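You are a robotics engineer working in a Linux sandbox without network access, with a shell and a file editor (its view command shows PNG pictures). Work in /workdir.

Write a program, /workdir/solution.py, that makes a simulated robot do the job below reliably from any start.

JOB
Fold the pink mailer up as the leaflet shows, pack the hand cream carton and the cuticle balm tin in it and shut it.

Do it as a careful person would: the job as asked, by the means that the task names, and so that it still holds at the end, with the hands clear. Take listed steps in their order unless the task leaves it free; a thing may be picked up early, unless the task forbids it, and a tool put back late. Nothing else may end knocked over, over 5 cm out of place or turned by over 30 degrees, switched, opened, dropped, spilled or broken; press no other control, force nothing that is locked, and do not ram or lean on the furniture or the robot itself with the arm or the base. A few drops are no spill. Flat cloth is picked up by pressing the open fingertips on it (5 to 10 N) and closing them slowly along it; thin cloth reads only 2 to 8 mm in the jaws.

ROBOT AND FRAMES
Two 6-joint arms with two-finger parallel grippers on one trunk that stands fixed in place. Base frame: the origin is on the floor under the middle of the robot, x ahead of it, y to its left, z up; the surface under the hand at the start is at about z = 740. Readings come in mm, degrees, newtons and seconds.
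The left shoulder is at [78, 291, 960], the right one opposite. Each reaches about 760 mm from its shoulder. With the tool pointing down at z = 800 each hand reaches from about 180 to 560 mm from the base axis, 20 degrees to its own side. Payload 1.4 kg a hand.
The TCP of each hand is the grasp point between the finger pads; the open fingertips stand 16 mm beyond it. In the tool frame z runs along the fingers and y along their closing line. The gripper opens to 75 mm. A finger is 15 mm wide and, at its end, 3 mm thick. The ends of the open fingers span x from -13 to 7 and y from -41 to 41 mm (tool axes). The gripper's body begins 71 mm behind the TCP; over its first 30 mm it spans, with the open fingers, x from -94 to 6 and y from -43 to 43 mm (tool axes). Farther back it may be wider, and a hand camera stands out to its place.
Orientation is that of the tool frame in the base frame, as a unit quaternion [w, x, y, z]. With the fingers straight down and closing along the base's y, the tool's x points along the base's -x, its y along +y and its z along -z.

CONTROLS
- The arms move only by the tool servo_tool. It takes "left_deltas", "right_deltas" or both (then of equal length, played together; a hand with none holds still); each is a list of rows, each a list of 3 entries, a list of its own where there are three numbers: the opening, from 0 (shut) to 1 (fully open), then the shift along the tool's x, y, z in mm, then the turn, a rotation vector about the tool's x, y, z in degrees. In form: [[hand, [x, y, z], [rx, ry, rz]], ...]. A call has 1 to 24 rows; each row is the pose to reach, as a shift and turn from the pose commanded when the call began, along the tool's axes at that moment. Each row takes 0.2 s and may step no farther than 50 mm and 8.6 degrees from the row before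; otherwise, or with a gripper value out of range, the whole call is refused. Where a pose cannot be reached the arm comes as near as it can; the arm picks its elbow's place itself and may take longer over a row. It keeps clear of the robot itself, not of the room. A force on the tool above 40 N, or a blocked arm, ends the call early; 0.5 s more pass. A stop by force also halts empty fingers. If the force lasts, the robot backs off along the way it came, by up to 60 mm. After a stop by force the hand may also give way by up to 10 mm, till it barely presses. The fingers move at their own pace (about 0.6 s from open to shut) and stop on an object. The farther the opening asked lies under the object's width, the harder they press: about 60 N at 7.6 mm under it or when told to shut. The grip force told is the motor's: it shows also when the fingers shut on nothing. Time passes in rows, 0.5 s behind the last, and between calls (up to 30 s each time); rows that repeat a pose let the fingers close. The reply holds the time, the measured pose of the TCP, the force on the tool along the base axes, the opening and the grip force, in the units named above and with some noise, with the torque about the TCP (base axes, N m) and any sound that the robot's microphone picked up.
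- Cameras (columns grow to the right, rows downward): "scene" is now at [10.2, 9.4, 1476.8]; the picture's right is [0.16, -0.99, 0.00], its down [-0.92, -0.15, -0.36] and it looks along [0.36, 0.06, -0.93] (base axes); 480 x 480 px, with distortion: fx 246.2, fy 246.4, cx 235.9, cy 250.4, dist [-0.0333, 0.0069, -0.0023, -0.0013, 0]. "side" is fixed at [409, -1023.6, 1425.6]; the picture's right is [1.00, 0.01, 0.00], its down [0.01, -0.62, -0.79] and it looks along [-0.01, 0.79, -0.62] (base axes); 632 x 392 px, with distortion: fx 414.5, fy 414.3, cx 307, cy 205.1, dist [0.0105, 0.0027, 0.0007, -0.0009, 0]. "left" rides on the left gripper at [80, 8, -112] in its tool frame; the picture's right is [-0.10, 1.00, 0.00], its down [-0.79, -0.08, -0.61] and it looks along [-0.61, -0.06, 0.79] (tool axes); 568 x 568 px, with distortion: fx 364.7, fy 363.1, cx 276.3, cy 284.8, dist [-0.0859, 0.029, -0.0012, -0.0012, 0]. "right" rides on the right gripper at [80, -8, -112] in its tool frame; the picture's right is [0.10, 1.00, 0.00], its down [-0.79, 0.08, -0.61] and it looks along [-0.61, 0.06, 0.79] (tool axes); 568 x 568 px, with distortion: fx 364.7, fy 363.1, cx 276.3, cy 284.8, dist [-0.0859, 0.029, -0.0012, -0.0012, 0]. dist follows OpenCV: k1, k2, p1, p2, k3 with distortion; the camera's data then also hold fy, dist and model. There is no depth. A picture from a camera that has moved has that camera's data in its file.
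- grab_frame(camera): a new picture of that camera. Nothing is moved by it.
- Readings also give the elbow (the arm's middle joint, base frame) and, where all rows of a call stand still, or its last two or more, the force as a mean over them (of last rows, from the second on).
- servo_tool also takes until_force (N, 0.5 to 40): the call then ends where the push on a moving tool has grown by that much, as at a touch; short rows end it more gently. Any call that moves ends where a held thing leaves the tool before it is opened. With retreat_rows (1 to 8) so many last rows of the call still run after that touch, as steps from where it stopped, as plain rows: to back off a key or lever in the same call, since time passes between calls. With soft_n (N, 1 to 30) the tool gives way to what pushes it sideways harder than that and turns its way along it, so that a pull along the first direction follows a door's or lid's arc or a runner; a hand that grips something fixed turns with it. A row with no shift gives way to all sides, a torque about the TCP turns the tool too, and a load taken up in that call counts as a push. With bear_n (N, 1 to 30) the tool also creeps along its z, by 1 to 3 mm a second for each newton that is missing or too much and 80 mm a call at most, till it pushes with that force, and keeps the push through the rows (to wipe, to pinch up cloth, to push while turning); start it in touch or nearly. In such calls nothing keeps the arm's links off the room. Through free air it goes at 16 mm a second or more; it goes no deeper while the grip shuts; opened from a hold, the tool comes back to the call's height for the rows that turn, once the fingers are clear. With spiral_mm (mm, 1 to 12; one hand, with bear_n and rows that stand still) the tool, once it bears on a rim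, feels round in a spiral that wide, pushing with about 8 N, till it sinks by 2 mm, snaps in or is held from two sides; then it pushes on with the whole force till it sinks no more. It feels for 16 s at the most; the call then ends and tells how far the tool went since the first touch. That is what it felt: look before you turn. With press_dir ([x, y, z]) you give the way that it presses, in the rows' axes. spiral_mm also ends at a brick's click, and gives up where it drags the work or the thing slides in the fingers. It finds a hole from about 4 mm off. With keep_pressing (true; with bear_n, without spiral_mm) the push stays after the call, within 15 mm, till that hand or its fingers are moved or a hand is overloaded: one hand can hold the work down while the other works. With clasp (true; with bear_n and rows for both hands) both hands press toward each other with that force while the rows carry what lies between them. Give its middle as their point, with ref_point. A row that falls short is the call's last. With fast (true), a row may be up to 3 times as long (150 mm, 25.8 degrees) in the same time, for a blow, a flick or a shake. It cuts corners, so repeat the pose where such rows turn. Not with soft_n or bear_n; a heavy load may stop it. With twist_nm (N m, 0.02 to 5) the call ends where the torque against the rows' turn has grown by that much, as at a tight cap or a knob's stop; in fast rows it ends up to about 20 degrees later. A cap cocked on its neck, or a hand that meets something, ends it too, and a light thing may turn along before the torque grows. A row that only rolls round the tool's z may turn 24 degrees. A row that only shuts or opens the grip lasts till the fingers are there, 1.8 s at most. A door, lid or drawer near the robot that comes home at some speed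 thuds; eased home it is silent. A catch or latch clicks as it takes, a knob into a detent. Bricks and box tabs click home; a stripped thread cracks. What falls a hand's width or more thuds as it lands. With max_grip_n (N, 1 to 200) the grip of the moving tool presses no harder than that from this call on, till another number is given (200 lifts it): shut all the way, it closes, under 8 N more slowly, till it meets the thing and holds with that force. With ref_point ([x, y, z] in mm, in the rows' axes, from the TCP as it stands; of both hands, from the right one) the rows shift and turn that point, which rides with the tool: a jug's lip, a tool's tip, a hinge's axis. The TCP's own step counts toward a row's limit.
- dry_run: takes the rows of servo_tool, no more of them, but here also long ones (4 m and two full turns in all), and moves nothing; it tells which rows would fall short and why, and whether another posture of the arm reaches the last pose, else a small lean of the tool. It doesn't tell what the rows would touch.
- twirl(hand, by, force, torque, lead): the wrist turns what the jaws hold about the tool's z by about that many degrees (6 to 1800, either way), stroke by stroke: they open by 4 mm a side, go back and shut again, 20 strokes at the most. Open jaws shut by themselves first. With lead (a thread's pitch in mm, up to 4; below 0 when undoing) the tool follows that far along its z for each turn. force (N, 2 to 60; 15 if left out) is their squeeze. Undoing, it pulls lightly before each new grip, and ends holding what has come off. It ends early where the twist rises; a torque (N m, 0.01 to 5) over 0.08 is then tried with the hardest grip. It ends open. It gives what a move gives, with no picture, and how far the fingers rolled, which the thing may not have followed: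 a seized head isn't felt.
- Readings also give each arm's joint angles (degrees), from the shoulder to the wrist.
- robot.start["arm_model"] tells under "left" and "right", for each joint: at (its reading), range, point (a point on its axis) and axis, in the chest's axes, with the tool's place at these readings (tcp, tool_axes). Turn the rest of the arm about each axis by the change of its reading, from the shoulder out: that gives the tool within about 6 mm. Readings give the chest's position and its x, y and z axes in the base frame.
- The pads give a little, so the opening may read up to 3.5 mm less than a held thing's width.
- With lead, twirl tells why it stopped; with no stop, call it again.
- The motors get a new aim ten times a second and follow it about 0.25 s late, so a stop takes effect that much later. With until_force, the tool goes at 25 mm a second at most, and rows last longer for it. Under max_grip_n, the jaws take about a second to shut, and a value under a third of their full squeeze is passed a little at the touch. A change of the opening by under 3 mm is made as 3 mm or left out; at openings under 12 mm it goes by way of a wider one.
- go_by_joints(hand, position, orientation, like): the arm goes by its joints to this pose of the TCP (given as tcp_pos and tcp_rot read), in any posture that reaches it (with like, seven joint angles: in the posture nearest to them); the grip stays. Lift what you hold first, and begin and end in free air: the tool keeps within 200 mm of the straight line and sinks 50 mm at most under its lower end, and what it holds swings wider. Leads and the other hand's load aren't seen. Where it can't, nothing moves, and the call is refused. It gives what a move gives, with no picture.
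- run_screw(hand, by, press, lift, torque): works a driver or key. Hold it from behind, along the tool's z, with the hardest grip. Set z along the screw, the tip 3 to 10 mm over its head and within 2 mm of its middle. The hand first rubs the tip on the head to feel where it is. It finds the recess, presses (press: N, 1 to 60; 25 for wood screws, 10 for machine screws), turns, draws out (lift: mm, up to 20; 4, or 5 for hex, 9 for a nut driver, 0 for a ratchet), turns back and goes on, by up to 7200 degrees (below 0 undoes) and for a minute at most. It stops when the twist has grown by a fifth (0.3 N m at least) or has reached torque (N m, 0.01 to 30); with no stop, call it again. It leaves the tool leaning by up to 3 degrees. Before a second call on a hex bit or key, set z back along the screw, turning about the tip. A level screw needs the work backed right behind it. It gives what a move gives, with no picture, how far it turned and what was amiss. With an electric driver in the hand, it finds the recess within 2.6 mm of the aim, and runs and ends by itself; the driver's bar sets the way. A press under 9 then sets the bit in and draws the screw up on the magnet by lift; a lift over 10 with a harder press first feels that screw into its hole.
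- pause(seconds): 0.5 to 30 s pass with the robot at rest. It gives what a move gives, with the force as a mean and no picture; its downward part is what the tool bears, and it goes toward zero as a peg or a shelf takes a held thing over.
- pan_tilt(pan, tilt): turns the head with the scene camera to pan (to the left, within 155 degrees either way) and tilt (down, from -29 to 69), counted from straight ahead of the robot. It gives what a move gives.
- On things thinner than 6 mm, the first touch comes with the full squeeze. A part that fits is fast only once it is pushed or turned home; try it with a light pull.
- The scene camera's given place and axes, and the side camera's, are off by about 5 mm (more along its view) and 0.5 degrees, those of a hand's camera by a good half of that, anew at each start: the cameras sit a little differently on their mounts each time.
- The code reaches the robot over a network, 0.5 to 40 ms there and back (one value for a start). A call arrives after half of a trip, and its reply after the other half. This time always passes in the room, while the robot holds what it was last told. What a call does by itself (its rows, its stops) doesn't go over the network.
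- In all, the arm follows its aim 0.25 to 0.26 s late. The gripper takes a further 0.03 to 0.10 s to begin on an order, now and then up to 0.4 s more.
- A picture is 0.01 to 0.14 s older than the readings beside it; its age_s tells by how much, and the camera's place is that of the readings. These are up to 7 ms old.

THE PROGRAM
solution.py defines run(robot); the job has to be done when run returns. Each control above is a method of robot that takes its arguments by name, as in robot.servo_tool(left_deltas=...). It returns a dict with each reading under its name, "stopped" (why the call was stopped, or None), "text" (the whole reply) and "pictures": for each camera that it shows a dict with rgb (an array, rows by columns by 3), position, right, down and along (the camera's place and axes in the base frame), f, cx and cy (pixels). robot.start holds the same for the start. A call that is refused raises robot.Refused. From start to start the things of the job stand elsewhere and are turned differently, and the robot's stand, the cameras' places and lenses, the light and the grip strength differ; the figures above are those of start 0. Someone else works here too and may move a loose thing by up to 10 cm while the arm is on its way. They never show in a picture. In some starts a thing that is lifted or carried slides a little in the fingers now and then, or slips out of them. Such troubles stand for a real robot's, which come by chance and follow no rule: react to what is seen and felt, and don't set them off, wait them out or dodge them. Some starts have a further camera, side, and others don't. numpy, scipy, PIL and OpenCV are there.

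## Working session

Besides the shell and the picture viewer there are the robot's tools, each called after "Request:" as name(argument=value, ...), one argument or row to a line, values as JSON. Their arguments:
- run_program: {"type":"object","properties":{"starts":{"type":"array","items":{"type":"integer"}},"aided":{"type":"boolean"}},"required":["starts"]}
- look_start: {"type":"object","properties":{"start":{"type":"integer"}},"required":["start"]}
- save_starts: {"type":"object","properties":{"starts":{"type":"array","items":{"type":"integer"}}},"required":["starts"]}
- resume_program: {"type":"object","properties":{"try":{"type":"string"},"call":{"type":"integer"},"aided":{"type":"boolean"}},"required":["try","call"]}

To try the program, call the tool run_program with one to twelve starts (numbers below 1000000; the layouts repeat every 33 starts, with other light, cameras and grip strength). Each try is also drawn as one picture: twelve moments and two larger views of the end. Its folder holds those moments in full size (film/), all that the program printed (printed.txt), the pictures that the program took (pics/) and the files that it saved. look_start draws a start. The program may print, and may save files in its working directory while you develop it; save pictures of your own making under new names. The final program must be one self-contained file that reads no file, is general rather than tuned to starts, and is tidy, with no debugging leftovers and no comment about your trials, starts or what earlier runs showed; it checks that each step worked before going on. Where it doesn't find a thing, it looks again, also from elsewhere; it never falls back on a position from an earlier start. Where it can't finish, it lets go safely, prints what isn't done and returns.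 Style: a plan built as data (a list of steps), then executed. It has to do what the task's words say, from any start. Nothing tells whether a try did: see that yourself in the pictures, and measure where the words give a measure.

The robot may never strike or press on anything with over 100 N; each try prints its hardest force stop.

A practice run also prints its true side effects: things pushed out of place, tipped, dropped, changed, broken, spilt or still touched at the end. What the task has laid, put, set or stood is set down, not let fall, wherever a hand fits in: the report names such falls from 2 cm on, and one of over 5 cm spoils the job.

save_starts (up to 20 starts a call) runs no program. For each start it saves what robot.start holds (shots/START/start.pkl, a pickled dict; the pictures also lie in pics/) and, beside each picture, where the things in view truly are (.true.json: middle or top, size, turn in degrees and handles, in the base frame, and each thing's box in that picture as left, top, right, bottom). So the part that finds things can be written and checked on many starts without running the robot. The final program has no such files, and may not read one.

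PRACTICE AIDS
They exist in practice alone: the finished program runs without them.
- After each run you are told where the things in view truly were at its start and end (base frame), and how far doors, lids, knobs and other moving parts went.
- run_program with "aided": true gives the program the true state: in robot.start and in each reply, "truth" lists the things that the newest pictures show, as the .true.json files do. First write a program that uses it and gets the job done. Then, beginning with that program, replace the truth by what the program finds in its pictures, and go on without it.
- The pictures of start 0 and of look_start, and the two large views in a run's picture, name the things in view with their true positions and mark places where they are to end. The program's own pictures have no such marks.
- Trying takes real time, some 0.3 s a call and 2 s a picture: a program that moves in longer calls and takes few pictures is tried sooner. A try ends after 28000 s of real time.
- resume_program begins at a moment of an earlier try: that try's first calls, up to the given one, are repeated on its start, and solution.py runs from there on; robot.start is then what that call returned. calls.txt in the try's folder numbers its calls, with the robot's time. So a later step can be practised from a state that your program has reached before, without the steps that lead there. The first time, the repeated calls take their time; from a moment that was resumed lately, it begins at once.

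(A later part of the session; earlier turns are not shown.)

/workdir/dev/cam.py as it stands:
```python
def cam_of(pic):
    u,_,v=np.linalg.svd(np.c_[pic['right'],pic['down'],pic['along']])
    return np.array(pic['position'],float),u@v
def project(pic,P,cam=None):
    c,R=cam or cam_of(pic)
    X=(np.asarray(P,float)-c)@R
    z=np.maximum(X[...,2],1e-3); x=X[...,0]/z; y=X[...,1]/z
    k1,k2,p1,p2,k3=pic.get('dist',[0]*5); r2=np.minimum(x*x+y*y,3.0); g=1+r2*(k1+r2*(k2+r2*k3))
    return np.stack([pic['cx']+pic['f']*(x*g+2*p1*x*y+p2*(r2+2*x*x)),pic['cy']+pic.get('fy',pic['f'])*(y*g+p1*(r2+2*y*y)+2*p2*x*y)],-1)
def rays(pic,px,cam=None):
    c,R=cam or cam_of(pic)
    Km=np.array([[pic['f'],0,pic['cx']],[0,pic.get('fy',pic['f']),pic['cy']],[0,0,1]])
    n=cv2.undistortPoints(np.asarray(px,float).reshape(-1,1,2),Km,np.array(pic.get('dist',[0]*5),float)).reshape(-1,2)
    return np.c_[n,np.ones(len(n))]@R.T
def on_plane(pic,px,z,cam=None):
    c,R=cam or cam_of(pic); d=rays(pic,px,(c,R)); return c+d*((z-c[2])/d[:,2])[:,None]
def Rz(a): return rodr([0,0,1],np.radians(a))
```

View /workdir/v.png

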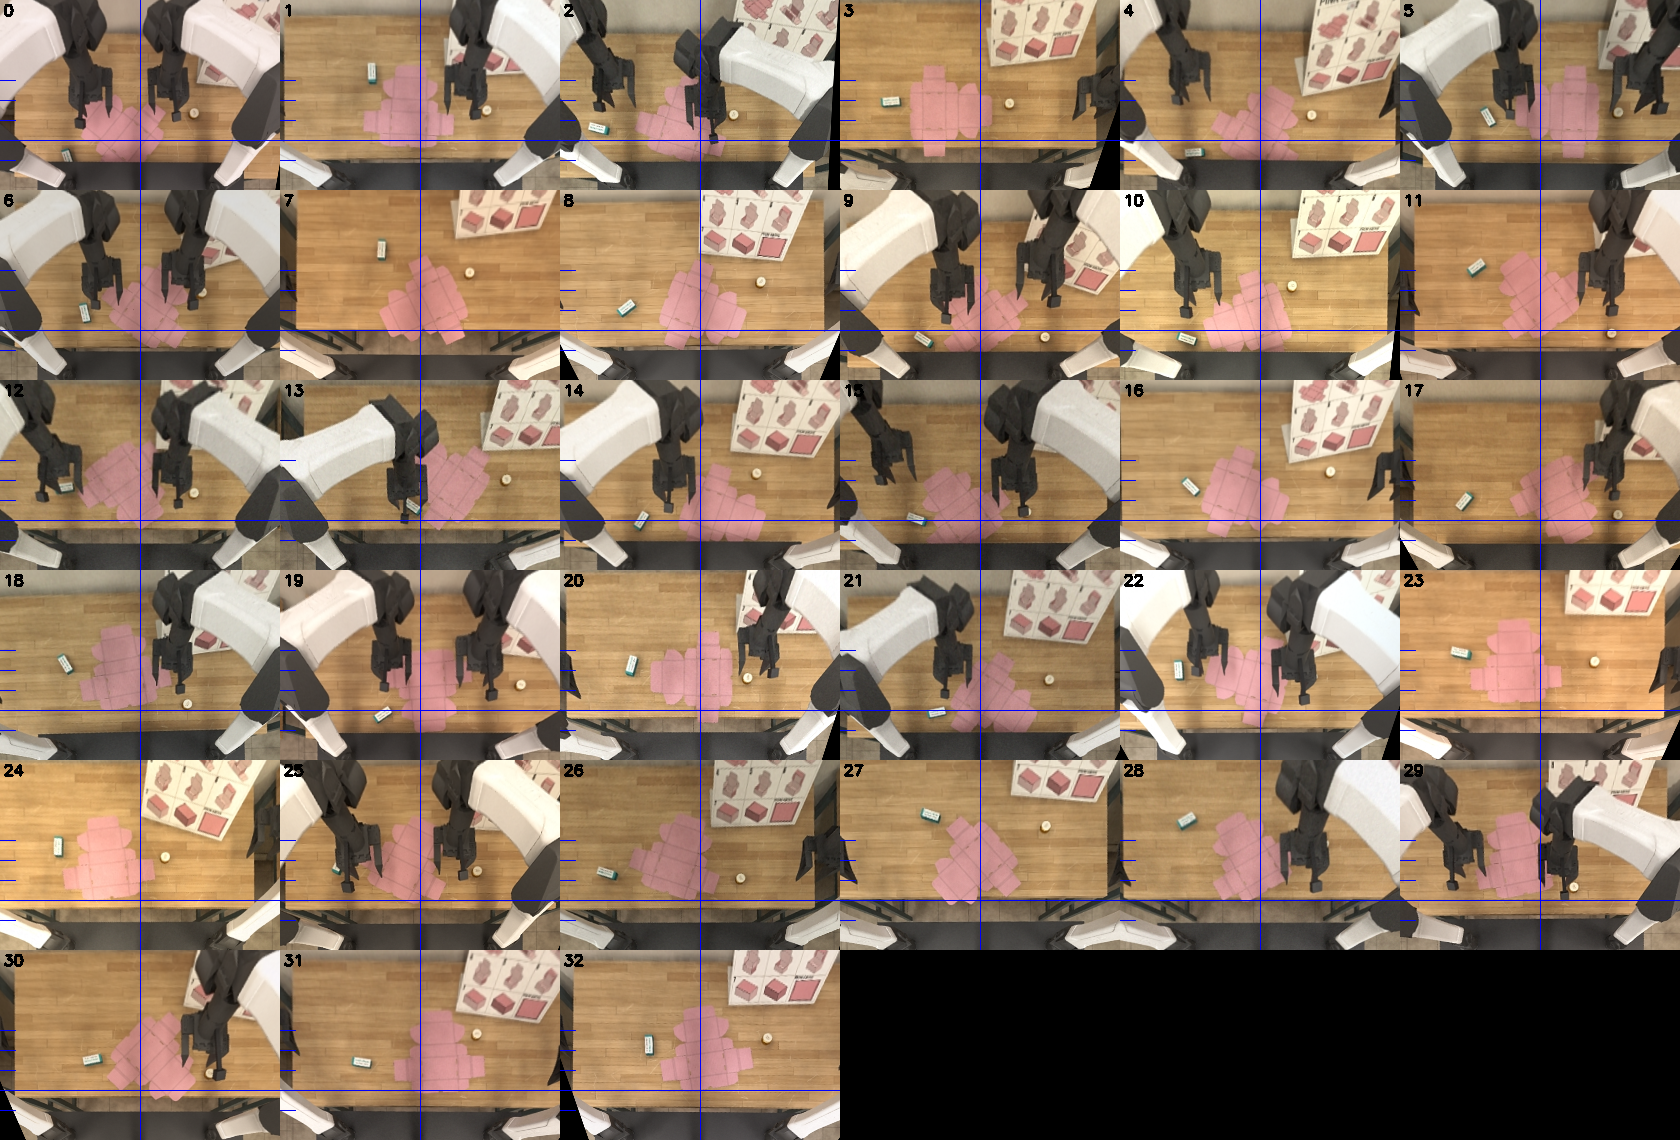

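```bash
cd /workdir; ls; ls dev; wc -l dev/*.py; cat mk.sh
```

```text
dev
mk.sh
mont.py
ov.py
ov0.png
ov1.png
ov2.png
pics
runs
shots
solution.py
start0
v.png
arm.py
avg.png
avg2.png
base.py
cal1.pkl
cal18.pkl
cal32.pkl
cam.py
dbg.py
e1.py
flat.py
kin.py
mot.py
mot0.py
pnp.pkl
t1.py
t2.py
t3.py
t4.py
t5.py
t6.py
util.py
   57 dev/arm.py
   17 dev/base.py
   17 dev/cam.py
   27 dev/dbg.py
   18 dev/e1.py
   38 dev/flat.py
   26 dev/kin.py
   73 dev/mot.py
   17 dev/mot0.py
   11 dev/t1.py
   30 dev/t2.py
   21 dev/t3.py
   12 dev/t4.py
   12 dev/t5.py
   20 dev/t6.py
   13 dev/util.py
  409 total
#!/bin/bash
cd /workdir; cat dev/base.py dev/kin.py dev/cam.py dev/flat.py dev/arm.py dev/mot.py dev/dbg.py "$@" > solution.py; python3 -c "import ast;ast.parse(open('solution.py').read())"
```

```bash
cd /workdir; cat dev/base.py dev/kin.py dev/cam.py dev/flat.py
```

```text
import numpy as np, cv2, pickle
from scipy.spatial.transform import Rotation as Rot
np.set_printoptions(precision=1,suppress=True,linewidth=160)
def unit(v):
    v=np.asarray(v,float); return v/np.linalg.norm(v)
def q2R(q): return Rot.from_quat([q[1],q[2],q[3],q[0]]).as_matrix()
def R2q(R):
    x,y,z,w=Rot.from_matrix(R).as_quat(); return [float(w),float(x),float(y),float(z)]
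def frame(z,x):
    z=unit(z); x=np.asarray(x,float); x=unit(x-z*(x@z)); return np.c_[x,np.cross(z,x),z]
def pose(r,h): return np.array(r[h+'_tcp_pos']),q2R(r[h+'_tcp_rot'])
CAM_ALONG=unit([-0.61,0,0.79]); CAM_DOWN=unit([-0.79,0,-0.61]); CAM_AT=np.array([80,0,-112.])
def cam_pose(at,look,down):
    """tool pose with the camera at `at` looking to `look`"""
    a=unit(np.array(look,float)-at)
    R=frame(a,down)@frame(CAM_ALONG,CAM_DOWN).T
    return np.array(at,float)-R@CAM_AT,R
JI=[0,1,3,4,5,6]
def rodr(a,t):
    K=np.array([[0,-a[2],a[1]],[a[2],0,-a[0]],[-a[1],a[0],0]]); return np.eye(3)+np.sin(t)*K+(1-np.cos(t))*K@K
class Kin:
    def __init__(s,start,h):
        m=start['arm_model'][h]; c=np.array(start['chest position']); A=np.array(start['chest axes']).T
        s.at=np.array(m['at'])[JI]; s.rng=np.array(m['range'])[JI]
        s.pt=np.array(m['point'])[JI]@A.T+c; s.ax=np.array([unit(a) for a in np.array(m['axis'])[JI]])@A.T
        s.tcp=A@np.array(m['tcp'])+c; u,_,v=np.linalg.svd(A@np.array(m['tool_axes']).T); s.R=u@v
    def fk(s,q,full=False):
        R=np.eye(3); t=np.zeros(3); P=[];X=[]
        for i in range(6):
            P.append(R@s.pt[i]+t); X.append(R@s.ax[i])
            Q=rodr(s.ax[i],np.radians(q[i]-s.at[i])); t=t+R@(s.pt[i]-Q@s.pt[i]); R=R@Q
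        if full: return R@s.tcp+t,R@s.R,np.array(P),np.array(X)
        return R@s.tcp+t,R@s.R
    def ik(s,p,R,q0,margin=0,it=40):
        q=np.array(q0,float)
        for _ in range(it):
            p1,R1,P,X=s.fk(q,True)
            e=np.r_[p-p1,150*Rot.from_matrix(R@R1.T).as_rotvec()]
            if np.linalg.norm(e)<0.05: break
            J=np.r_[np.cross(X,p1-P).T,150*X.T]
            d=np.degrees(np.linalg.solve(J.T@J+30*np.eye(6),J.T@e)); d*=min(1,25/np.abs(d).max())
            q=np.clip(q+d,s.rng[:,0]+margin,s.rng[:,1]-margin)
        return q,np.linalg.norm(e)
def cam_of(pic):
    u,_,v=np.linalg.svd(np.c_[pic['right'],pic['down'],pic['along']])
    return np.array(pic['position'],float),u@v
def project(pic,P,cam=None):
    c,R=cam or cam_of(pic)
    X=(np.asarray(P,float)-c)@R
    z=np.maximum(X[...,2],1e-3); x=X[...,0]/z; y=X[...,1]/z
    k1,k2,p1,p2,k3=pic.get('dist',[0]*5); r2=np.minimum(x*x+y*y,3.0); g=1+r2*(k1+r2*(k2+r2*k3))
    return np.stack([pic['cx']+pic['f']*(x*g+2*p1*x*y+p2*(r2+2*x*x)),pic['cy']+pic.get('fy',pic['f'])*(y*g+p1*(r2+2*y*y)+2*p2*x*y)],-1)
def rays(pic,px,cam=None):
    c,R=cam or cam_of(pic)
    Km=np.array([[pic['f'],0,pic['cx']],[0,pic.get('fy',pic['f']),pic['cy']],[0,0,1]])
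    n=cv2.undistortPoints(np.asarray(px,float).reshape(-1,1,2),Km,np.array(pic.get('dist',[0]*5),float)).reshape(-1,2)
    return np.c_[n,np.ones(len(n))]@R.T
def on_plane(pic,px,z,cam=None):
    c,R=cam or cam_of(pic); d=rays(pic,px,(c,R)); return c+d*((z-c[2])/d[:,2])[:,None]
def Rz(a): return rodr([0,0,1],np.radians(a))
def arc(cx,cy,r,a0,a1,n=6): return [(cx+r*np.cos(a),cy+r*np.sin(a)) for a in np.radians(np.linspace(a0,a1,n))]
HALF=arc(0,-119,10,90,0,5)+[(90,-119),(90,-117),(118,-115.3),(142,-101.7),(142,-63.5),(138.5,-60),(138.5,-58),(156.3,-58),(156.3,-54),(223,-51.5),(223,51.5),(156.3,54),(156.3,58),(138.5,58),(138.5,60),(142,63.5),(142,101.7),(118,115.3),(90,117),(90,122.5),(100,126.2),(114.2,137),(125.7,151.2),(136,169.5),(136,203),(82.7,220.8),(82.7,227.5),(78,229)]+arc(58,265,20,0,90)+[(0,285)]
SLOTS=[[(su*84.5,v0),(su*84.5,v0+24),(su*88.5,v0+24),(su*88.5,v0)][::su] for su in (1,-1) for v0 in (-41,17)]
def edge_samples(loops,step=4,trim=2):
    P=[];N=[]
    for L in loops:
        L=np.array(L,float)
        for a,b in zip(L,np.roll(L,-1,0)):
            l=np.linalg.norm(b-a)
            if l<2*trim+1: continue
            t=(b-a)/l
            for s in np.linspace(trim,l-trim,max(1,int((l-2*trim)/step)+1)): P.append(a+t*s); N.append([t[1],-t[0]])
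    return np.array(P),np.array(N)
def outline(): return HALF[:-1]+[(-u,v) for u,v in HALF[::-1][1:-1]]
def pinkness(rgb):
    f=rgb.astype(np.float32); return (f[...,0]+f[...,2]-2*f[...,1])/(f.sum(-1)+150)
def sample(img,px): return cv2.remap(img,px[...,0].astype(np.float32),px[...,1].astype(np.float32),cv2.INTER_LINEAR,borderValue=np.nan)
def find_edges(pic,S,V,cam,P,N,reach):
    a=project(pic,P,cam); n=project(pic,P+N,cam)-a
    t=project(pic,P+np.cross([0,0,1],N),cam)-a; t/=np.linalg.norm(t,axis=1)[:,None]+1e-9
    m=np.c_[t[:,1],-t[:,0]]; m*=np.sign((m*n).sum(1))[:,None]
    s=np.arange(-reach-2,reach+2.1,.5); px=a[:,None]+m[:,None]*s[None,:,None]
    prof=sample(S,px); val=sample(V,px)
    g=np.nan_to_num(prof[:,:-6]-prof[:,6:]); g=g*(np.nan_to_num(val[:,6:])>.35*np.nan_to_num(val[:,:-6]))
    k=np.clip(g.argmax(1),1,g.shape[1]-2); i=np.arange(len(k)); g0,g1,g2=g[i,k-1],g[i,k],g[i,k+1]
    off=s[k+3]+.5*np.clip(.5*(g0-g2)/np.minimum(g0-2*g1+g2,-1e-6),-1,1)
    ok=(g1>.035)&(((P-cam[0])@cam[1])[:,2]>30)
    return a+m*off[:,None],m,ok
def refine_cam(pic,cam,P,N,reaches=(30,20,12,6,3,3)):
    S=cv2.GaussianBlur(pinkness(pic['rgb']),(0,0),.8); V=pic['rgb'].astype(np.float32).mean(-1)
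    for reach in reaches:
        e,m,ok=find_edges(pic,S,V,cam,P,N,reach)
        for _ in range(4):
            def res(x): return ((project(pic,P[ok],(cam[0]+x[:3],Rot.from_rotvec(x[3:]/300).as_matrix()@cam[1]))-e[ok])*m[ok]).sum(1)
            r=res(np.zeros(6)); J=np.array([(res(d*.01)-r)/.01 for d in np.eye(6)]).T
            w=1/(1+(r/(reach/5))**2); H=J.T@(J*w[:,None]); x=-np.linalg.solve(H+np.eye(6)*reach**2*.01,J.T@(w*r))
            cam=(cam[0]+x[:3],Rot.from_rotvec(x[3:]/300).as_matrix()@cam[1])
    return cam,int((np.abs(r)<1.2).sum()),int(ok.sum()),np.median(np.abs(r)),H
```

```bash
cd /workdir; cat dev/arm.py dev/mot.py dev/dbg.py dev/util.py
```

```text
TABLE=740.
TIP=np.array([0,0,16.])
FRICTION=np.array([.24,.8,.5,.35,.42,.42]); BIAS=np.array([0,0,-.1,0,0,0])
def rv2R(v): 
    n=np.linalg.norm(v); return rodr(v/n,n) if n>1e-12 else np.eye(3)
def R2rv(R): return Rot.from_matrix(R).as_rotvec()
def skew(a): return np.array([[0,-a[2],a[1]],[a[2],0,-a[0]],[-a[1],a[0],0]])
# calibration vector: joint offsets, sag per Nm, play, base shift, base tilt, camera shift, camera turn
CAL_MEAN=np.r_[np.zeros(6),0,.04,.06,.27,.27,0,.12,.05,.05,.22,.15,.05,0,0,0,0,-.5,0,np.zeros(6)]
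CAL_SIGMA=np.r_[.8,.6,.6,1.5,1.5,1.5, 1e-3,.03,.05,.15,.15,1e-3, .07,.05,.05,.15,.15,.15, 1.5,1.5,1.5,.3,.7,.05, 3.5,2.5,4,.3,.3,.3]
class Arm(Kin):
    def __init__(s,start,h):
        super().__init__(start,h); s.h=h; s.cal=CAL_MEAN.copy(); s.side=1 if h=='left' else -1
    def gravity(s,p,R,P,X):
        C=np.array([(P[1]+P[2])/2,(P[2]+P[3])/2,P[4],P[5],p+R@[-40,0,-90]]); m=np.array([1.3,1.0,.45,.4,.7]); g=np.zeros(6)
        for j in range(1,6):
            d=m[j-1:]@(C[j-1:]-P[j]); g[j]=9.81e-3*(d[0]*X[j,1]-d[1]*X[j,0])
        return g
    def true_fk(s,q,full=False,lag=0):
        g=s.gravity(*s.fk(q,True)); c=s.cal; t=np.tanh(g/.1); t[0]=-lag
        p,R,P,X=s.fk(q+c[:6]+c[6:12]*g+c[12:18]*t,True); B=rv2R(np.radians(c[21:24])); o=s.pt[0]
        p=B@(p-o)+o+c[18:21]
        if full: return p,B@R,(P-o)@B.T+o+c[18:21],X@B.T,g,t
        return p,B@R
    def true_ik(s,p,R,q0,margin=0):
        q,e=s.ik(p,R,q0)
        for _ in range(2):
            p0,R0=s.fk(q); p1,R1=s.true_fk(q); R2=R@R1.T@R0
            q,e=s.ik(p+p0-p1,R2,q,margin)
        return q,e
    def joints(s,r):
        return s.ik(*pose(r,s.h),np.array(r[s.h+'_joint angles'])[JI],margin=-5)[0]
    def mount(s,r,pic):
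        p,R=pose(r,s.h); c,C=cam_of(pic); return R.T@(c-p),R.T@C
    def camera(s,q,mount,jac=False):
        p,R,P,X,g,t=s.true_fk(q[:6],True,q[6]); c=p+R@(mount[0]+s.cal[24:27]); C=R@rv2R(np.radians(s.cal[27:30]))@mount[1]
        if not jac: return c,C
        k=np.pi/180; Jq=np.r_[np.cross(X,c-P).T,300*X.T]*k; Z=np.zeros((3,3))
        return c,C,np.c_[Jq,Jq*g,Jq*t,np.r_[np.eye(3),Z],np.r_[-skew(c-s.pt[0]),300*np.eye(3)]*k,np.r_[R,Z],np.r_[Z,300*k*R]]
def calibrate(arms,views,poses,pose_sigma=(20,20,5)):
    """views: (hand,q,mount,camera pose in the blank's frame,information,index of the blank's pose); poses: [x,y,yaw] each"""
    names=list(arms); n=len(CAL_MEAN); poses=np.array(poses,float); p0=poses.copy(); N=2*n+poses.size
    for it in range(5):
        A=np.diag(1/np.r_[CAL_SIGMA,CAL_SIGMA,np.tile(pose_sigma,len(poses))]**2)
        b=-A@np.r_[arms[names[0]].cal-CAL_MEAN,arms[names[1]].cal-CAL_MEAN,(poses-p0).ravel()]; errs=[]
        for h,q,mount,cam,H,k in views:
            a=arms[h]; c,C,Jc=a.camera(q,mount,True); Q=Rz(poses[k,2]); cm=Q@cam[0]+[*poses[k,:2],TABLE]; Cm=Q@cam[1]
            e=np.r_[c-cm,300*R2rv(C@Cm.T)]; J=np.zeros((6,N)); i=names.index(h)*n; J[:,i:i+n]=Jc
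            i=2*n+3*k; J[0,i]=J[1,i+1]=-1; J[:,i+2]=-np.r_[np.cross([0,0,1],Q@cam[0]),0,0,300]*np.pi/180
            Q6=np.kron(np.eye(2),Q); Jq=Jc[:,:6]*[.1,.05,.05,.1,.15,.15]
            W=np.linalg.inv(Q6@np.linalg.inv(H+1e-3*np.eye(6))@Q6.T*2+Jq@Jq.T+np.eye(6)*.1)
            W=W/(1+(e@W@e/20 if it>1 else 0)); A+=J.T@W@J; b-=J.T@W@e
            t=-mount[1].T@(mount[0]-TIP); errs.append(np.r_[c+C@t-cm-Cm@t,np.degrees(e[3:]/300)])
        x=np.linalg.solve(A,b)
        for i,h in enumerate(names): arms[h].cal=arms[h].cal+x[i*n:i*n+n]
        poses+=x[2*n:].reshape(-1,3)
    return poses,np.array(errs)
HANDS=('left','right')
def slerp(R0,R1,f): return R0@rv2R(f*R2rv(R0.T@R1))
class Bot:
    def __init__(s,robot):
        s.rb=robot; s.r=dict(robot.start); s.arm={h:Arm(robot.start,h) for h in HANDS}; s.calls=0
        s.cmd={h:pose(s.r,h) for h in HANDS}; s.g={h:min(1,s.r[h+'_gripper_width']/75) for h in HANDS}
        s.qd={h:s.q(h) for h in HANDS}; s.qc=dict(s.qd); s.dir={h:np.zeros(6) for h in HANDS}; s.goal={h:s.tip(h) for h in HANDS}
    def call(s,name,**kw):
        r=getattr(s.rb,name)(**kw); s.calls+=1; s.r.update(r); return r
    def q(s,h): return s.arm[h].joints(s.r)
    def q7(s,h):
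        q=s.q(h); return np.r_[q,np.clip((s.qc[h]-q)[0]/.15,-1,1)]
    def tip(s,h):
        q=s.q7(h); p,R=s.arm[h].true_fk(q[:6],lag=q[6]); return p+R@TIP,R
    def solve(s,h,p,R,q0=None):
        return s.arm[h].true_ik(np.asarray(p,float)-R@TIP,R,s.qd[h] if q0 is None else q0,1.5)
    def jump(s,h,p,R):
        q,e=s.solve(h,p,R); assert e<1,('jump',h,p,q,e)
        c=s.arm[h].fk(q); like=np.zeros(7); like[JI]=q
        s.call('go_by_joints',hand=h,position=c[0].tolist(),orientation=R2q(c[1]),like=like.tolist())
        s.cmd[h]=c; s.qd[h]=q; s.qc[h]=q; s.dir[h]=np.zeros(6); s.goal[h]=(np.array(p,float),R)
    def dense(s,h,ways,step):
        p0,R0=s.goal[h]; g0=s.g[h]; out=[]
        for w in ways:
            p=np.array(w[0],float); R=w[1] if len(w)>1 and w[1] is not None else R0; g=w[2] if len(w)>2 and w[2] is not None else g0
            n=int(max(1,np.ceil(np.linalg.norm(p-p0)/step-1e-6),np.ceil(np.degrees(np.linalg.norm(R2rv(R0.T@R)))/min(6,step/3))))
            out.append([(p0+(p-p0)*f,slerp(R0,R,f),g0+(g-g0)*f) for f in np.arange(1,n+1)/n]); p0,R0,g0=p,R,g
        return out
    def move(s,step=30,kw={},**ways):
        legs={h:s.dense(h,w,step) for h,w in ways.items()}
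        rows={h:[x for l in L for x in l] for h,L in legs.items()}; n=max(map(len,rows.values()))
        if len(rows)==2 and len(legs['left'])==len(legs['right']):
            rows={h:[] for h in HANDS}
            for a,b in zip(legs['left'],legs['right']):
                m=max(len(a),len(b))
                for h,l in (('left',a),('right',b)): rows[h]+=[l[int(np.ceil((i+1)*len(l)/m))-1] for i in range(m)]
            n=len(rows['left'])
        Q={}
        for h in rows:
            Q[h]=[]
            for p,R,g in rows[h]+[rows[h][-1]]*(n-len(rows[h])):
                q,e=s.solve(h,p,R)
                assert e<1,('UNREACHABLE',h,p,q,e)
                s.dir[h]=np.clip(s.dir[h]+(q-s.qd[h])/.25,-1,1); s.qd[h]=q; s.goal[h]=(p,R); s.g[h]=g
                Q[h].append((q+BIAS+(FRICTION+[.12,0,0,0,0,0])*s.dir[h],g))
        s.send(Q,**kw)
    def send(s,Q,**kw):
        n=len(next(iter(Q.values())))
        for i in range(0,n,24):
            args={}
            for h in Q:
                p0,R0=s.cmd[h]; args[h+'_deltas']=[]
                for q,g in Q[h][i:i+24]:
                    p,R=s.cmd[h]=s.arm[h].fk(q); s.qc[h]=q
                    args[h+'_deltas'].append([float(g),(R0.T@(p-p0)).tolist(),np.degrees(R2rv(R0.T@R)).tolist()])
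            r=s.call('servo_tool',**args,**kw)
            odd=[l for l in r['text'].split('\n') if not l.startswith(('t:','left_','right_','chest','head','left joints','right joints'))]
            if odd or r['stopped']: print('  !!',s.calls,odd)
            if r['stopped']:
                for h in Q: s.cmd[h]=pose(s.r,h); s.qc[h]=s.qd[h]=s.q(h); s.goal[h]=s.tip(h)
                return
    def settle(s,*hands,tol=1.2,tries=4):
        for _ in range(tries):
            Q={}
            for h in hands:
                if np.linalg.norm(s.tip(h)[0]-s.goal[h][0])<tol: continue
                q=s.q7(h); e=s.qd[h]-q[:6]; e[0]+=q[6]*s.arm[h].cal[12]; lag=s.qc[h]-q[:6]-BIAS
                new=np.where(e*lag>0,np.maximum(np.abs(lag),.7*FRICTION)*np.sign(e),.8*FRICTION*np.sign(e))+q[:6]+e+BIAS
                big=np.abs(e)>[.08,.1,.12,.2,.2,.4]
                s.dir[h]=np.where(big,np.sign(e),s.dir[h]); Q[h]=[(np.where(big,new,s.qc[h]),s.g[h])]
            if not Q: return
            s.send(Q)
    def grab(s,cam): return s.call('grab_frame',camera=cam)['pictures'][cam]
import os,glob,time
def save(B,tag,**extra):
    d={k:v for k,v in B.__dict__.items() if k not in('rb','arm','r')}; d['arm']={h:a.__dict__ for h,a in B.arm.items()}; d['extra']=extra
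    pickle.dump(d,open(f'state_{tag}.pkl','wb')); print('SAVED',tag,'call',B.calls)
def load(robot,path):
    d=pickle.load(open('/workdir/runs/'+path,'rb')); B=Bot.__new__(Bot); arms=d.pop('arm'); ex=d.pop('extra'); B.__dict__.update(d); B.rb=robot; B.r=dict(robot.start); B.arm={}
    for h in arms: B.arm[h]=Arm.__new__(Arm); B.arm[h].__dict__.update(arms[h])
    return B,ex
class F:
    def __init__(s,pose): s.o=np.array([pose[0],pose[1],TABLE]); s.Q=Rz(pose[2])
    def P(s,*p): return s.o+s.Q@np.array(p,float)
    def R(s,z,x): return s.Q@frame(z,x)
    def inv(s,p): return s.Q.T@(p-s.o)
def show(B,f,tag='',hands=HANDS):
    print(B.calls,tag,*[f"{h[0]} at {f.inv(B.tip(h)[0])} err {f.Q.T@(B.tip(h)[0]-B.goal[h][0])} F {f.Q.T@B.r[h+'_wrist_force']} w {B.r[h+'_gripper_width']}" for h in hands])
def angles(B,*cams):
    T={}
    for cam in cams or ('side',):
        B.grab(cam)
        for t in B.r.get('truth',[]): T[t['name']]=t
    m=T.get('pink mailer',{}); print(B.calls,'  TRUE',m.get('centre'),m.get('yaw'),m.get('tilt'),{n[12:].replace('right ','R').replace('left ','L'):round(t['now']) for n,t in T.items() if 'now' in t and abs(t['now'])>.5})
def sd(a): return np.sin(np.radians(a))
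def cd(a): return np.cos(np.radians(a))
def begin(robot,s):
    B=Bot(robot); cal,bp=pickle.load(open(f'/workdir/dev/cal{s}.pkl','rb'))
    for h in HANDS: B.arm[h].cal=cal[h]; B.goal[h]=B.tip(h)
    return B,F(bp),bp
import json,glob
from PIL import Image
for _f in ('base','kin','cam'): exec(open(f'/workdir/dev/{_f}.py').read())
def truth(s):
    T={}
    for f in glob.glob(f'/workdir/shots/{s}/pics/*.true.json'):
        for t in json.load(open(f))['things']: T[t['name']]=t
    return T
def start(s): return pickle.load(open(f'/workdir/shots/{s}/start.pkl','rb'))
def loadpic(f):
    d=json.load(open(f[:-4]+'.json')); d['rgb']=np.array(Image.open(f).convert('RGB')); return d
def true_pose(s):
    T=truth(s); m=T['pink mailer']; return np.array(m['centre'][:2]+[740.]),m['yaw']
```

View /workdir/start0/pics/000_scene.png

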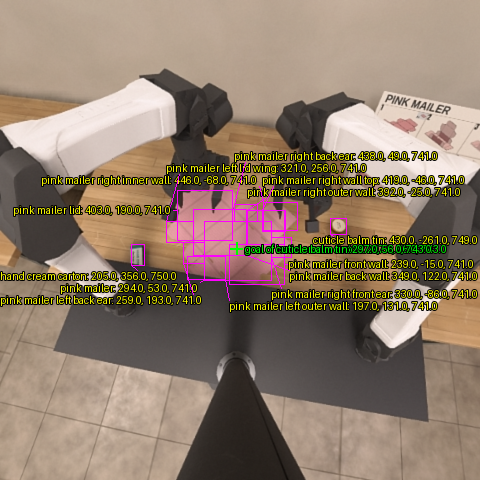

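View /workdir/start0/pics/000_side.png

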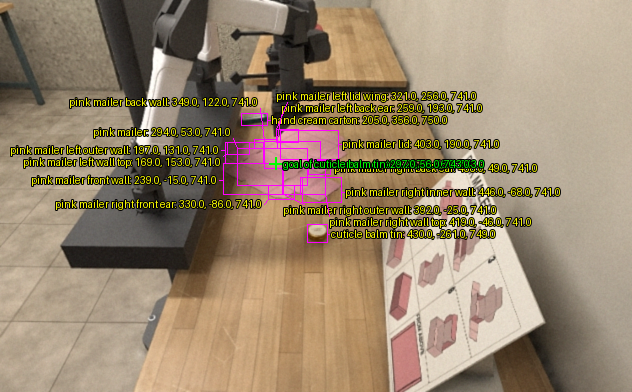

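```bash
cd /workdir; cat dev/e1.py; ls runs; cat runs/016_start32/printed.txt; cat runs/015_start32/printed.txt; ls pics; cat shots/32/pics/000_side.true.json | head -c 5000
```

```text
def run(robot):
    B,ex=load(robot,'015_start32/state_20.pkl'); f=F(ex['bp']); bp=ex['bp']
    def W(vi,z,t,w,g=None):
        R=f.R([0,-sd(t),-cd(t)],[1,0,0]); y=R[:,1]*np.sign(R[:,1]@f.Q[:,1])
        return (f.P(30,vi,z)-y*w/2,R,w/75 if g is None else g)
    def tips():
        p,R=B.tip('right'); y=R[:,1]*np.sign(R[:,1]@f.Q[:,1])*B.r['right_gripper_width']/2
        print('   in',f.inv(p+y),'out',f.inv(p-y),'grip',B.r['right_grip_force'])
    t=20
    for k in range(3):
        B.move(right=[W(-46,-50,t,75)]*3); B.move(right=[W(-46,-50,0,75)],step=12); angles(B,'right')
        B.move(right=[W(-46,-50,0,70,0)]*4,kw=dict(max_grip_n=14)); tips()
        w=B.r['right_gripper_width']
        if w<45: break
        B.move(right=[W(-46,-50,t,w-4,0)],step=9); tips(); angles(B,'right')
    angles(B,'right')
    B.move(right=[W(-46,-40,0,40)]*3); angles(B,'right')
    save(B,'a',bp=bp)
003_start24
004_start24
005_start32
006_start1
006_start18
006_start32
007_start32
008_start32
009_start32
010_start32
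011_start32
012_start32
013_start32
014_start32
015_start32
016_start32
18   TRUE [423.0, -33.0, 741.0] -81.0 0 {'front wall': 6}
   in [ 29.6 -48.9   0. ] out [  28.7 -118.7   -0.8] grip 14.5
   in [ 29.1 -48.5   1. ] out [  28.1 -111.6   24.5] grip 9.6
21   TRUE [423.0, -33.0, 741.0] -81.0 0 {'front wall': 31}
24   TRUE [423.0, -33.0, 741.0] -81.0 0 {'front wall': 10}
  !! 25 ['stops so far: 1, the hardest at 40 N', 'stopped in row 2 (right hand): the force on the tool passed its limit at 40 N (the readings are from after the stop); the commanded pose is now the measured one']
   in [ 33.3 -51.9   4.4] out [  32.2 -119.2    3.1] grip 0.0
  !! 26 ['stops so far: 1, the hardest at 40 N']
   in [ 28.3 -53.5   1.2] out [  27.4 -108.8   22.8] grip 14.2
27   TRUE [427.0, -32.0, 741.0] -81.0 0 {'front wall': 32}
  !! 28 ['stops so far: 1, the hardest at 40 N']
  !! 29 ['stops so far: 1, the hardest at 40 N']
30   TRUE [427.0, -32.0, 742.0] -81.0 0 {'front wall': 10}
  !! 31 ['stops so far: 1, the hardest at 40 N']
   in [ 28.6 -54.2   0. ] out [  27.9 -114.    -0.4] grip 16.2
  !! 32 ['stops so far: 1, the hardest at 40 N']
   in [ 28.4 -52.7   1.1] out [  27.6 -108.    23. ] grip 13.1
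33   TRUE [427.0, -32.0, 741.0] -81.0 0 {'front wall': 33}
34   TRUE [427.0, -32.0, 741.0] -81.0 0 {'front wall': 33}
  !! 35 ['stops so far: 1, the hardest at 40 N']
36   TRUE [427.0, -32.0, 742.0] -81.0 0 {'front wall': 14}
SAVED a call 36
   in [ 29.8 -47.6  11.2] out [  29.5 -122.5    9.4] grip 0.0 F [-0.3  1.6  1.9]
   in [ 29.1 -48.5  -0.3] out [  28.9 -123.4   -2.3] grip 0.1 F [ 0.5 -7.9 30.7]
   in [ 29.  -49.1   0.2] out [  28.8 -119.7   -1.8] grip 11.5 F [ 0.1 -8.7 28.9]
   in [ 29.2 -48.3   0.5] out [  28.9 -118.4    4.6] grip 10.6 F [-1.  -8.8 25.9]
7   TRUE [423.0, -33.0, 741.0] -81.0 0 {'front wall': 6}
SAVED 4 call 7
   in [ 28.8 -48.    0.5] out [  28.6 -117.2    9.7] grip 15.3 F [-2.7 -5.7 23.3]
9   TRUE [423.0, -33.0, 741.0] -81.0 0 {'front wall': 11}
SAVED 8 call 9
   in [ 28.9 -47.7   0.8] out [  28.5 -115.8   14.8] grip 15.3 F [-0.3 -8.5 22.2]
11   TRUE [423.0, -33.0, 741.0] -81.0 0 {'front wall': 16}
SAVED 12 call 11
   in [ 28.9 -47.7   1.3] out [  28.6 -114.1   20.4] grip 12.8 F [ 0.1 -7.2 20.8]
13   TRUE [423.0, -33.0, 741.0] -81.0 0 {'front wall': 21}
SAVED 16 call 13
   in [ 28.9 -47.9   1.3] out [  28.6 -112.6   24.5] grip 10.8 F [-0.7 -3.6 19.4]
15   TRUE [423.0, -33.0, 741.0] -81.0 0 {'front wall': 25}
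SAVED 20 call 15
   in [ 28.8 -47.5   1.6] out [  28.2 -117.1   27.2] grip 0.1 F [-3.   0.6 19.6]
17   TRUE [423.0, -33.0, 741.0] -81.0 0 {'front wall': 6}
19   TRUE [423.0, -33.0, 742.0] -81.0 0 {'front wall': 6}
{"time_s": 0.0, "things": [{"name": "pink mailer", "centre": [424.0, -33.0, 741.0], "size": [186.0, 113.0, 3.0], "yaw": -81.0, "tilt": 0, "foot_top_z": [740.0, 743.0], "box": [266, 222, 354, 293]}, {"name": "hand cream carton", "centre": [510.0, 248.0, 750.0], "size": [90.0, 36.0, 20.0], "yaw": -178.0, "tilt": 0, "foot_top_z": [740.0, 760.0], "box": [178, 234, 203, 273]}, {"name": "pink mailer inside", "top": [427.0, -32.0, 743.0], "size": [142.0, 86.0], "yaw": -81.0}, {"name": "cuticle balm tin", "centre": [546.0, -325.0, 749.0], "size": [49.0, 49.0, 18.0], "yaw": -139.0, "tilt": 0, "foot_top_z": [740.0, 758.0], "box": [394, 172, 414, 192]}, {"name": "pink mailer left inner wall", "centre": [393.0, 159.0, 741.0], "handles": [[390.0, 182.0, 741.0]], "moves": "turns", "axis": [0.99, 0.16, 0.0], "pivot": [398.0, 129.0, 741.0], "now": 0.0, "shut_open": [90.0, 0.0], "box": [218, 265, 257, 314]}, {"name": "pink mailer right inner wall", "centre": [454.0, -224.0, 741.0], "handles": [[457.0, -247.0, 741.0]], "moves": "turns", "axis": [-0.99, -0.16, 0.0], "pivot": [449.0, -194.0, 741.0], "now": 0.0, "shut_open": [90.0, 0.0], "box": [358, 203, 399, 248]}, {"name": "pink mailer left wall top", "centre": [399.0, 125.0, 741.0], "moves": "turns", "axis": [0.99, 0.16, 0.0], "pivot": [399.0, 122.0, 741.0], "now": 0.0, "shut_open": [90.0, 0.0], "box": [241, 263, 260, 304]}, {"name": "pink mailer right wall top", "centre": [448.0, -191.0, 741.0], "moves": "turns", "axis": [-0.99, -0.16, 0.0], "pivot": [448.0, -187.0, 741.0], "now": 0.0, "shut_open": [90.0, 0.0], "box": [357, 212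, 378, 250]}, {"name": "pink mailer right front ear", "centre": [356.0, -160.0, 741.0], "handles": [[363.0, -178.0, 741.0]], "moves": "turns", "axis": [-0.99, -0.16, 0.0], "pivot": [350.0, -135.0, 741.0], "now": -0.0, "shut_open": [90.0, 0.0], "box": [353, 255, 380, 283]}]}
```

```bash
cd /workdir; ls runs/003_start24/pics runs/004_start24/pics runs/004_start24; cat mont.py
```

```text
runs/003_start24/pics:
000_left.json
000_left.png
000_right.json
000_right.png
000_scene.json
000_scene.png
000_side.json
000_side.png
002_right.json
002_right.png
004_right.json
004_right.png
006_right.json
006_right.png
008_right.json
008_right.png
010_right.json
010_right.png
012_right.json
012_right.png
014_right.json
014_right.png

runs/004_start24:
calls.txt
film
film.png
pics
printed.txt
solution.py

runs/004_start24/pics:
000_left.json
000_left.png
000_right.json
000_right.png
000_scene.json
000_scene.png
000_side.json
000_side.png
002_right.json
002_right.png
004_right.json
004_right.png
006_right.json
006_right.png
008_right.json
008_right.png
012_left.json
012_left.png
014_left.json
014_left.png
016_left.json
016_left.png
018_left.json
018_left.png
import sys,glob
from PIL import Image,ImageDraw
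# mont.py dir pattern cols scale x0 y0 x1 y1 [first last]
d,pat,cols,sc=sys.argv[1],sys.argv[2],int(sys.argv[3]),float(sys.argv[4]); box=tuple(map(int,sys.argv[5:9])) if len(sys.argv)>8 and sys.argv[7]!='0' else None
fs=[f for f in sorted(glob.glob(f'runs/{d}/pics/*{pat}.png')) if '/000_' not in f]
if len(sys.argv)>9: fs=[fs[int(i)] for i in sys.argv[9].split(',')] if ',' in sys.argv[9] else eval('fs['+sys.argv[9]+']')
ims=[Image.open(f).crop(box) if box else Image.open(f) for f in fs]; ims=[i.resize((int(i.width*sc),int(i.height*sc)),Image.LANCZOS) for i in ims]
w=max(i.width for i in ims);h=max(i.height for i in ims); W=Image.new('RGB',(w*cols,h*((len(ims)+cols-1)//cols)))
for k,(i,f) in enumerate(zip(ims,fs)): ImageDraw.Draw(i).text((3,3),f.split('/')[-1][:-4],fill=(0,255,255)); W.paste(i,(k%cols*w,k//cols*h))
W.save('v.png'); print(W.size,len(fs))
```

```bash
cd /workdir; python3 mont.py 003_start24 right 4 0.6 0 0 0 0
```

```text
(1360, 680) 7
```

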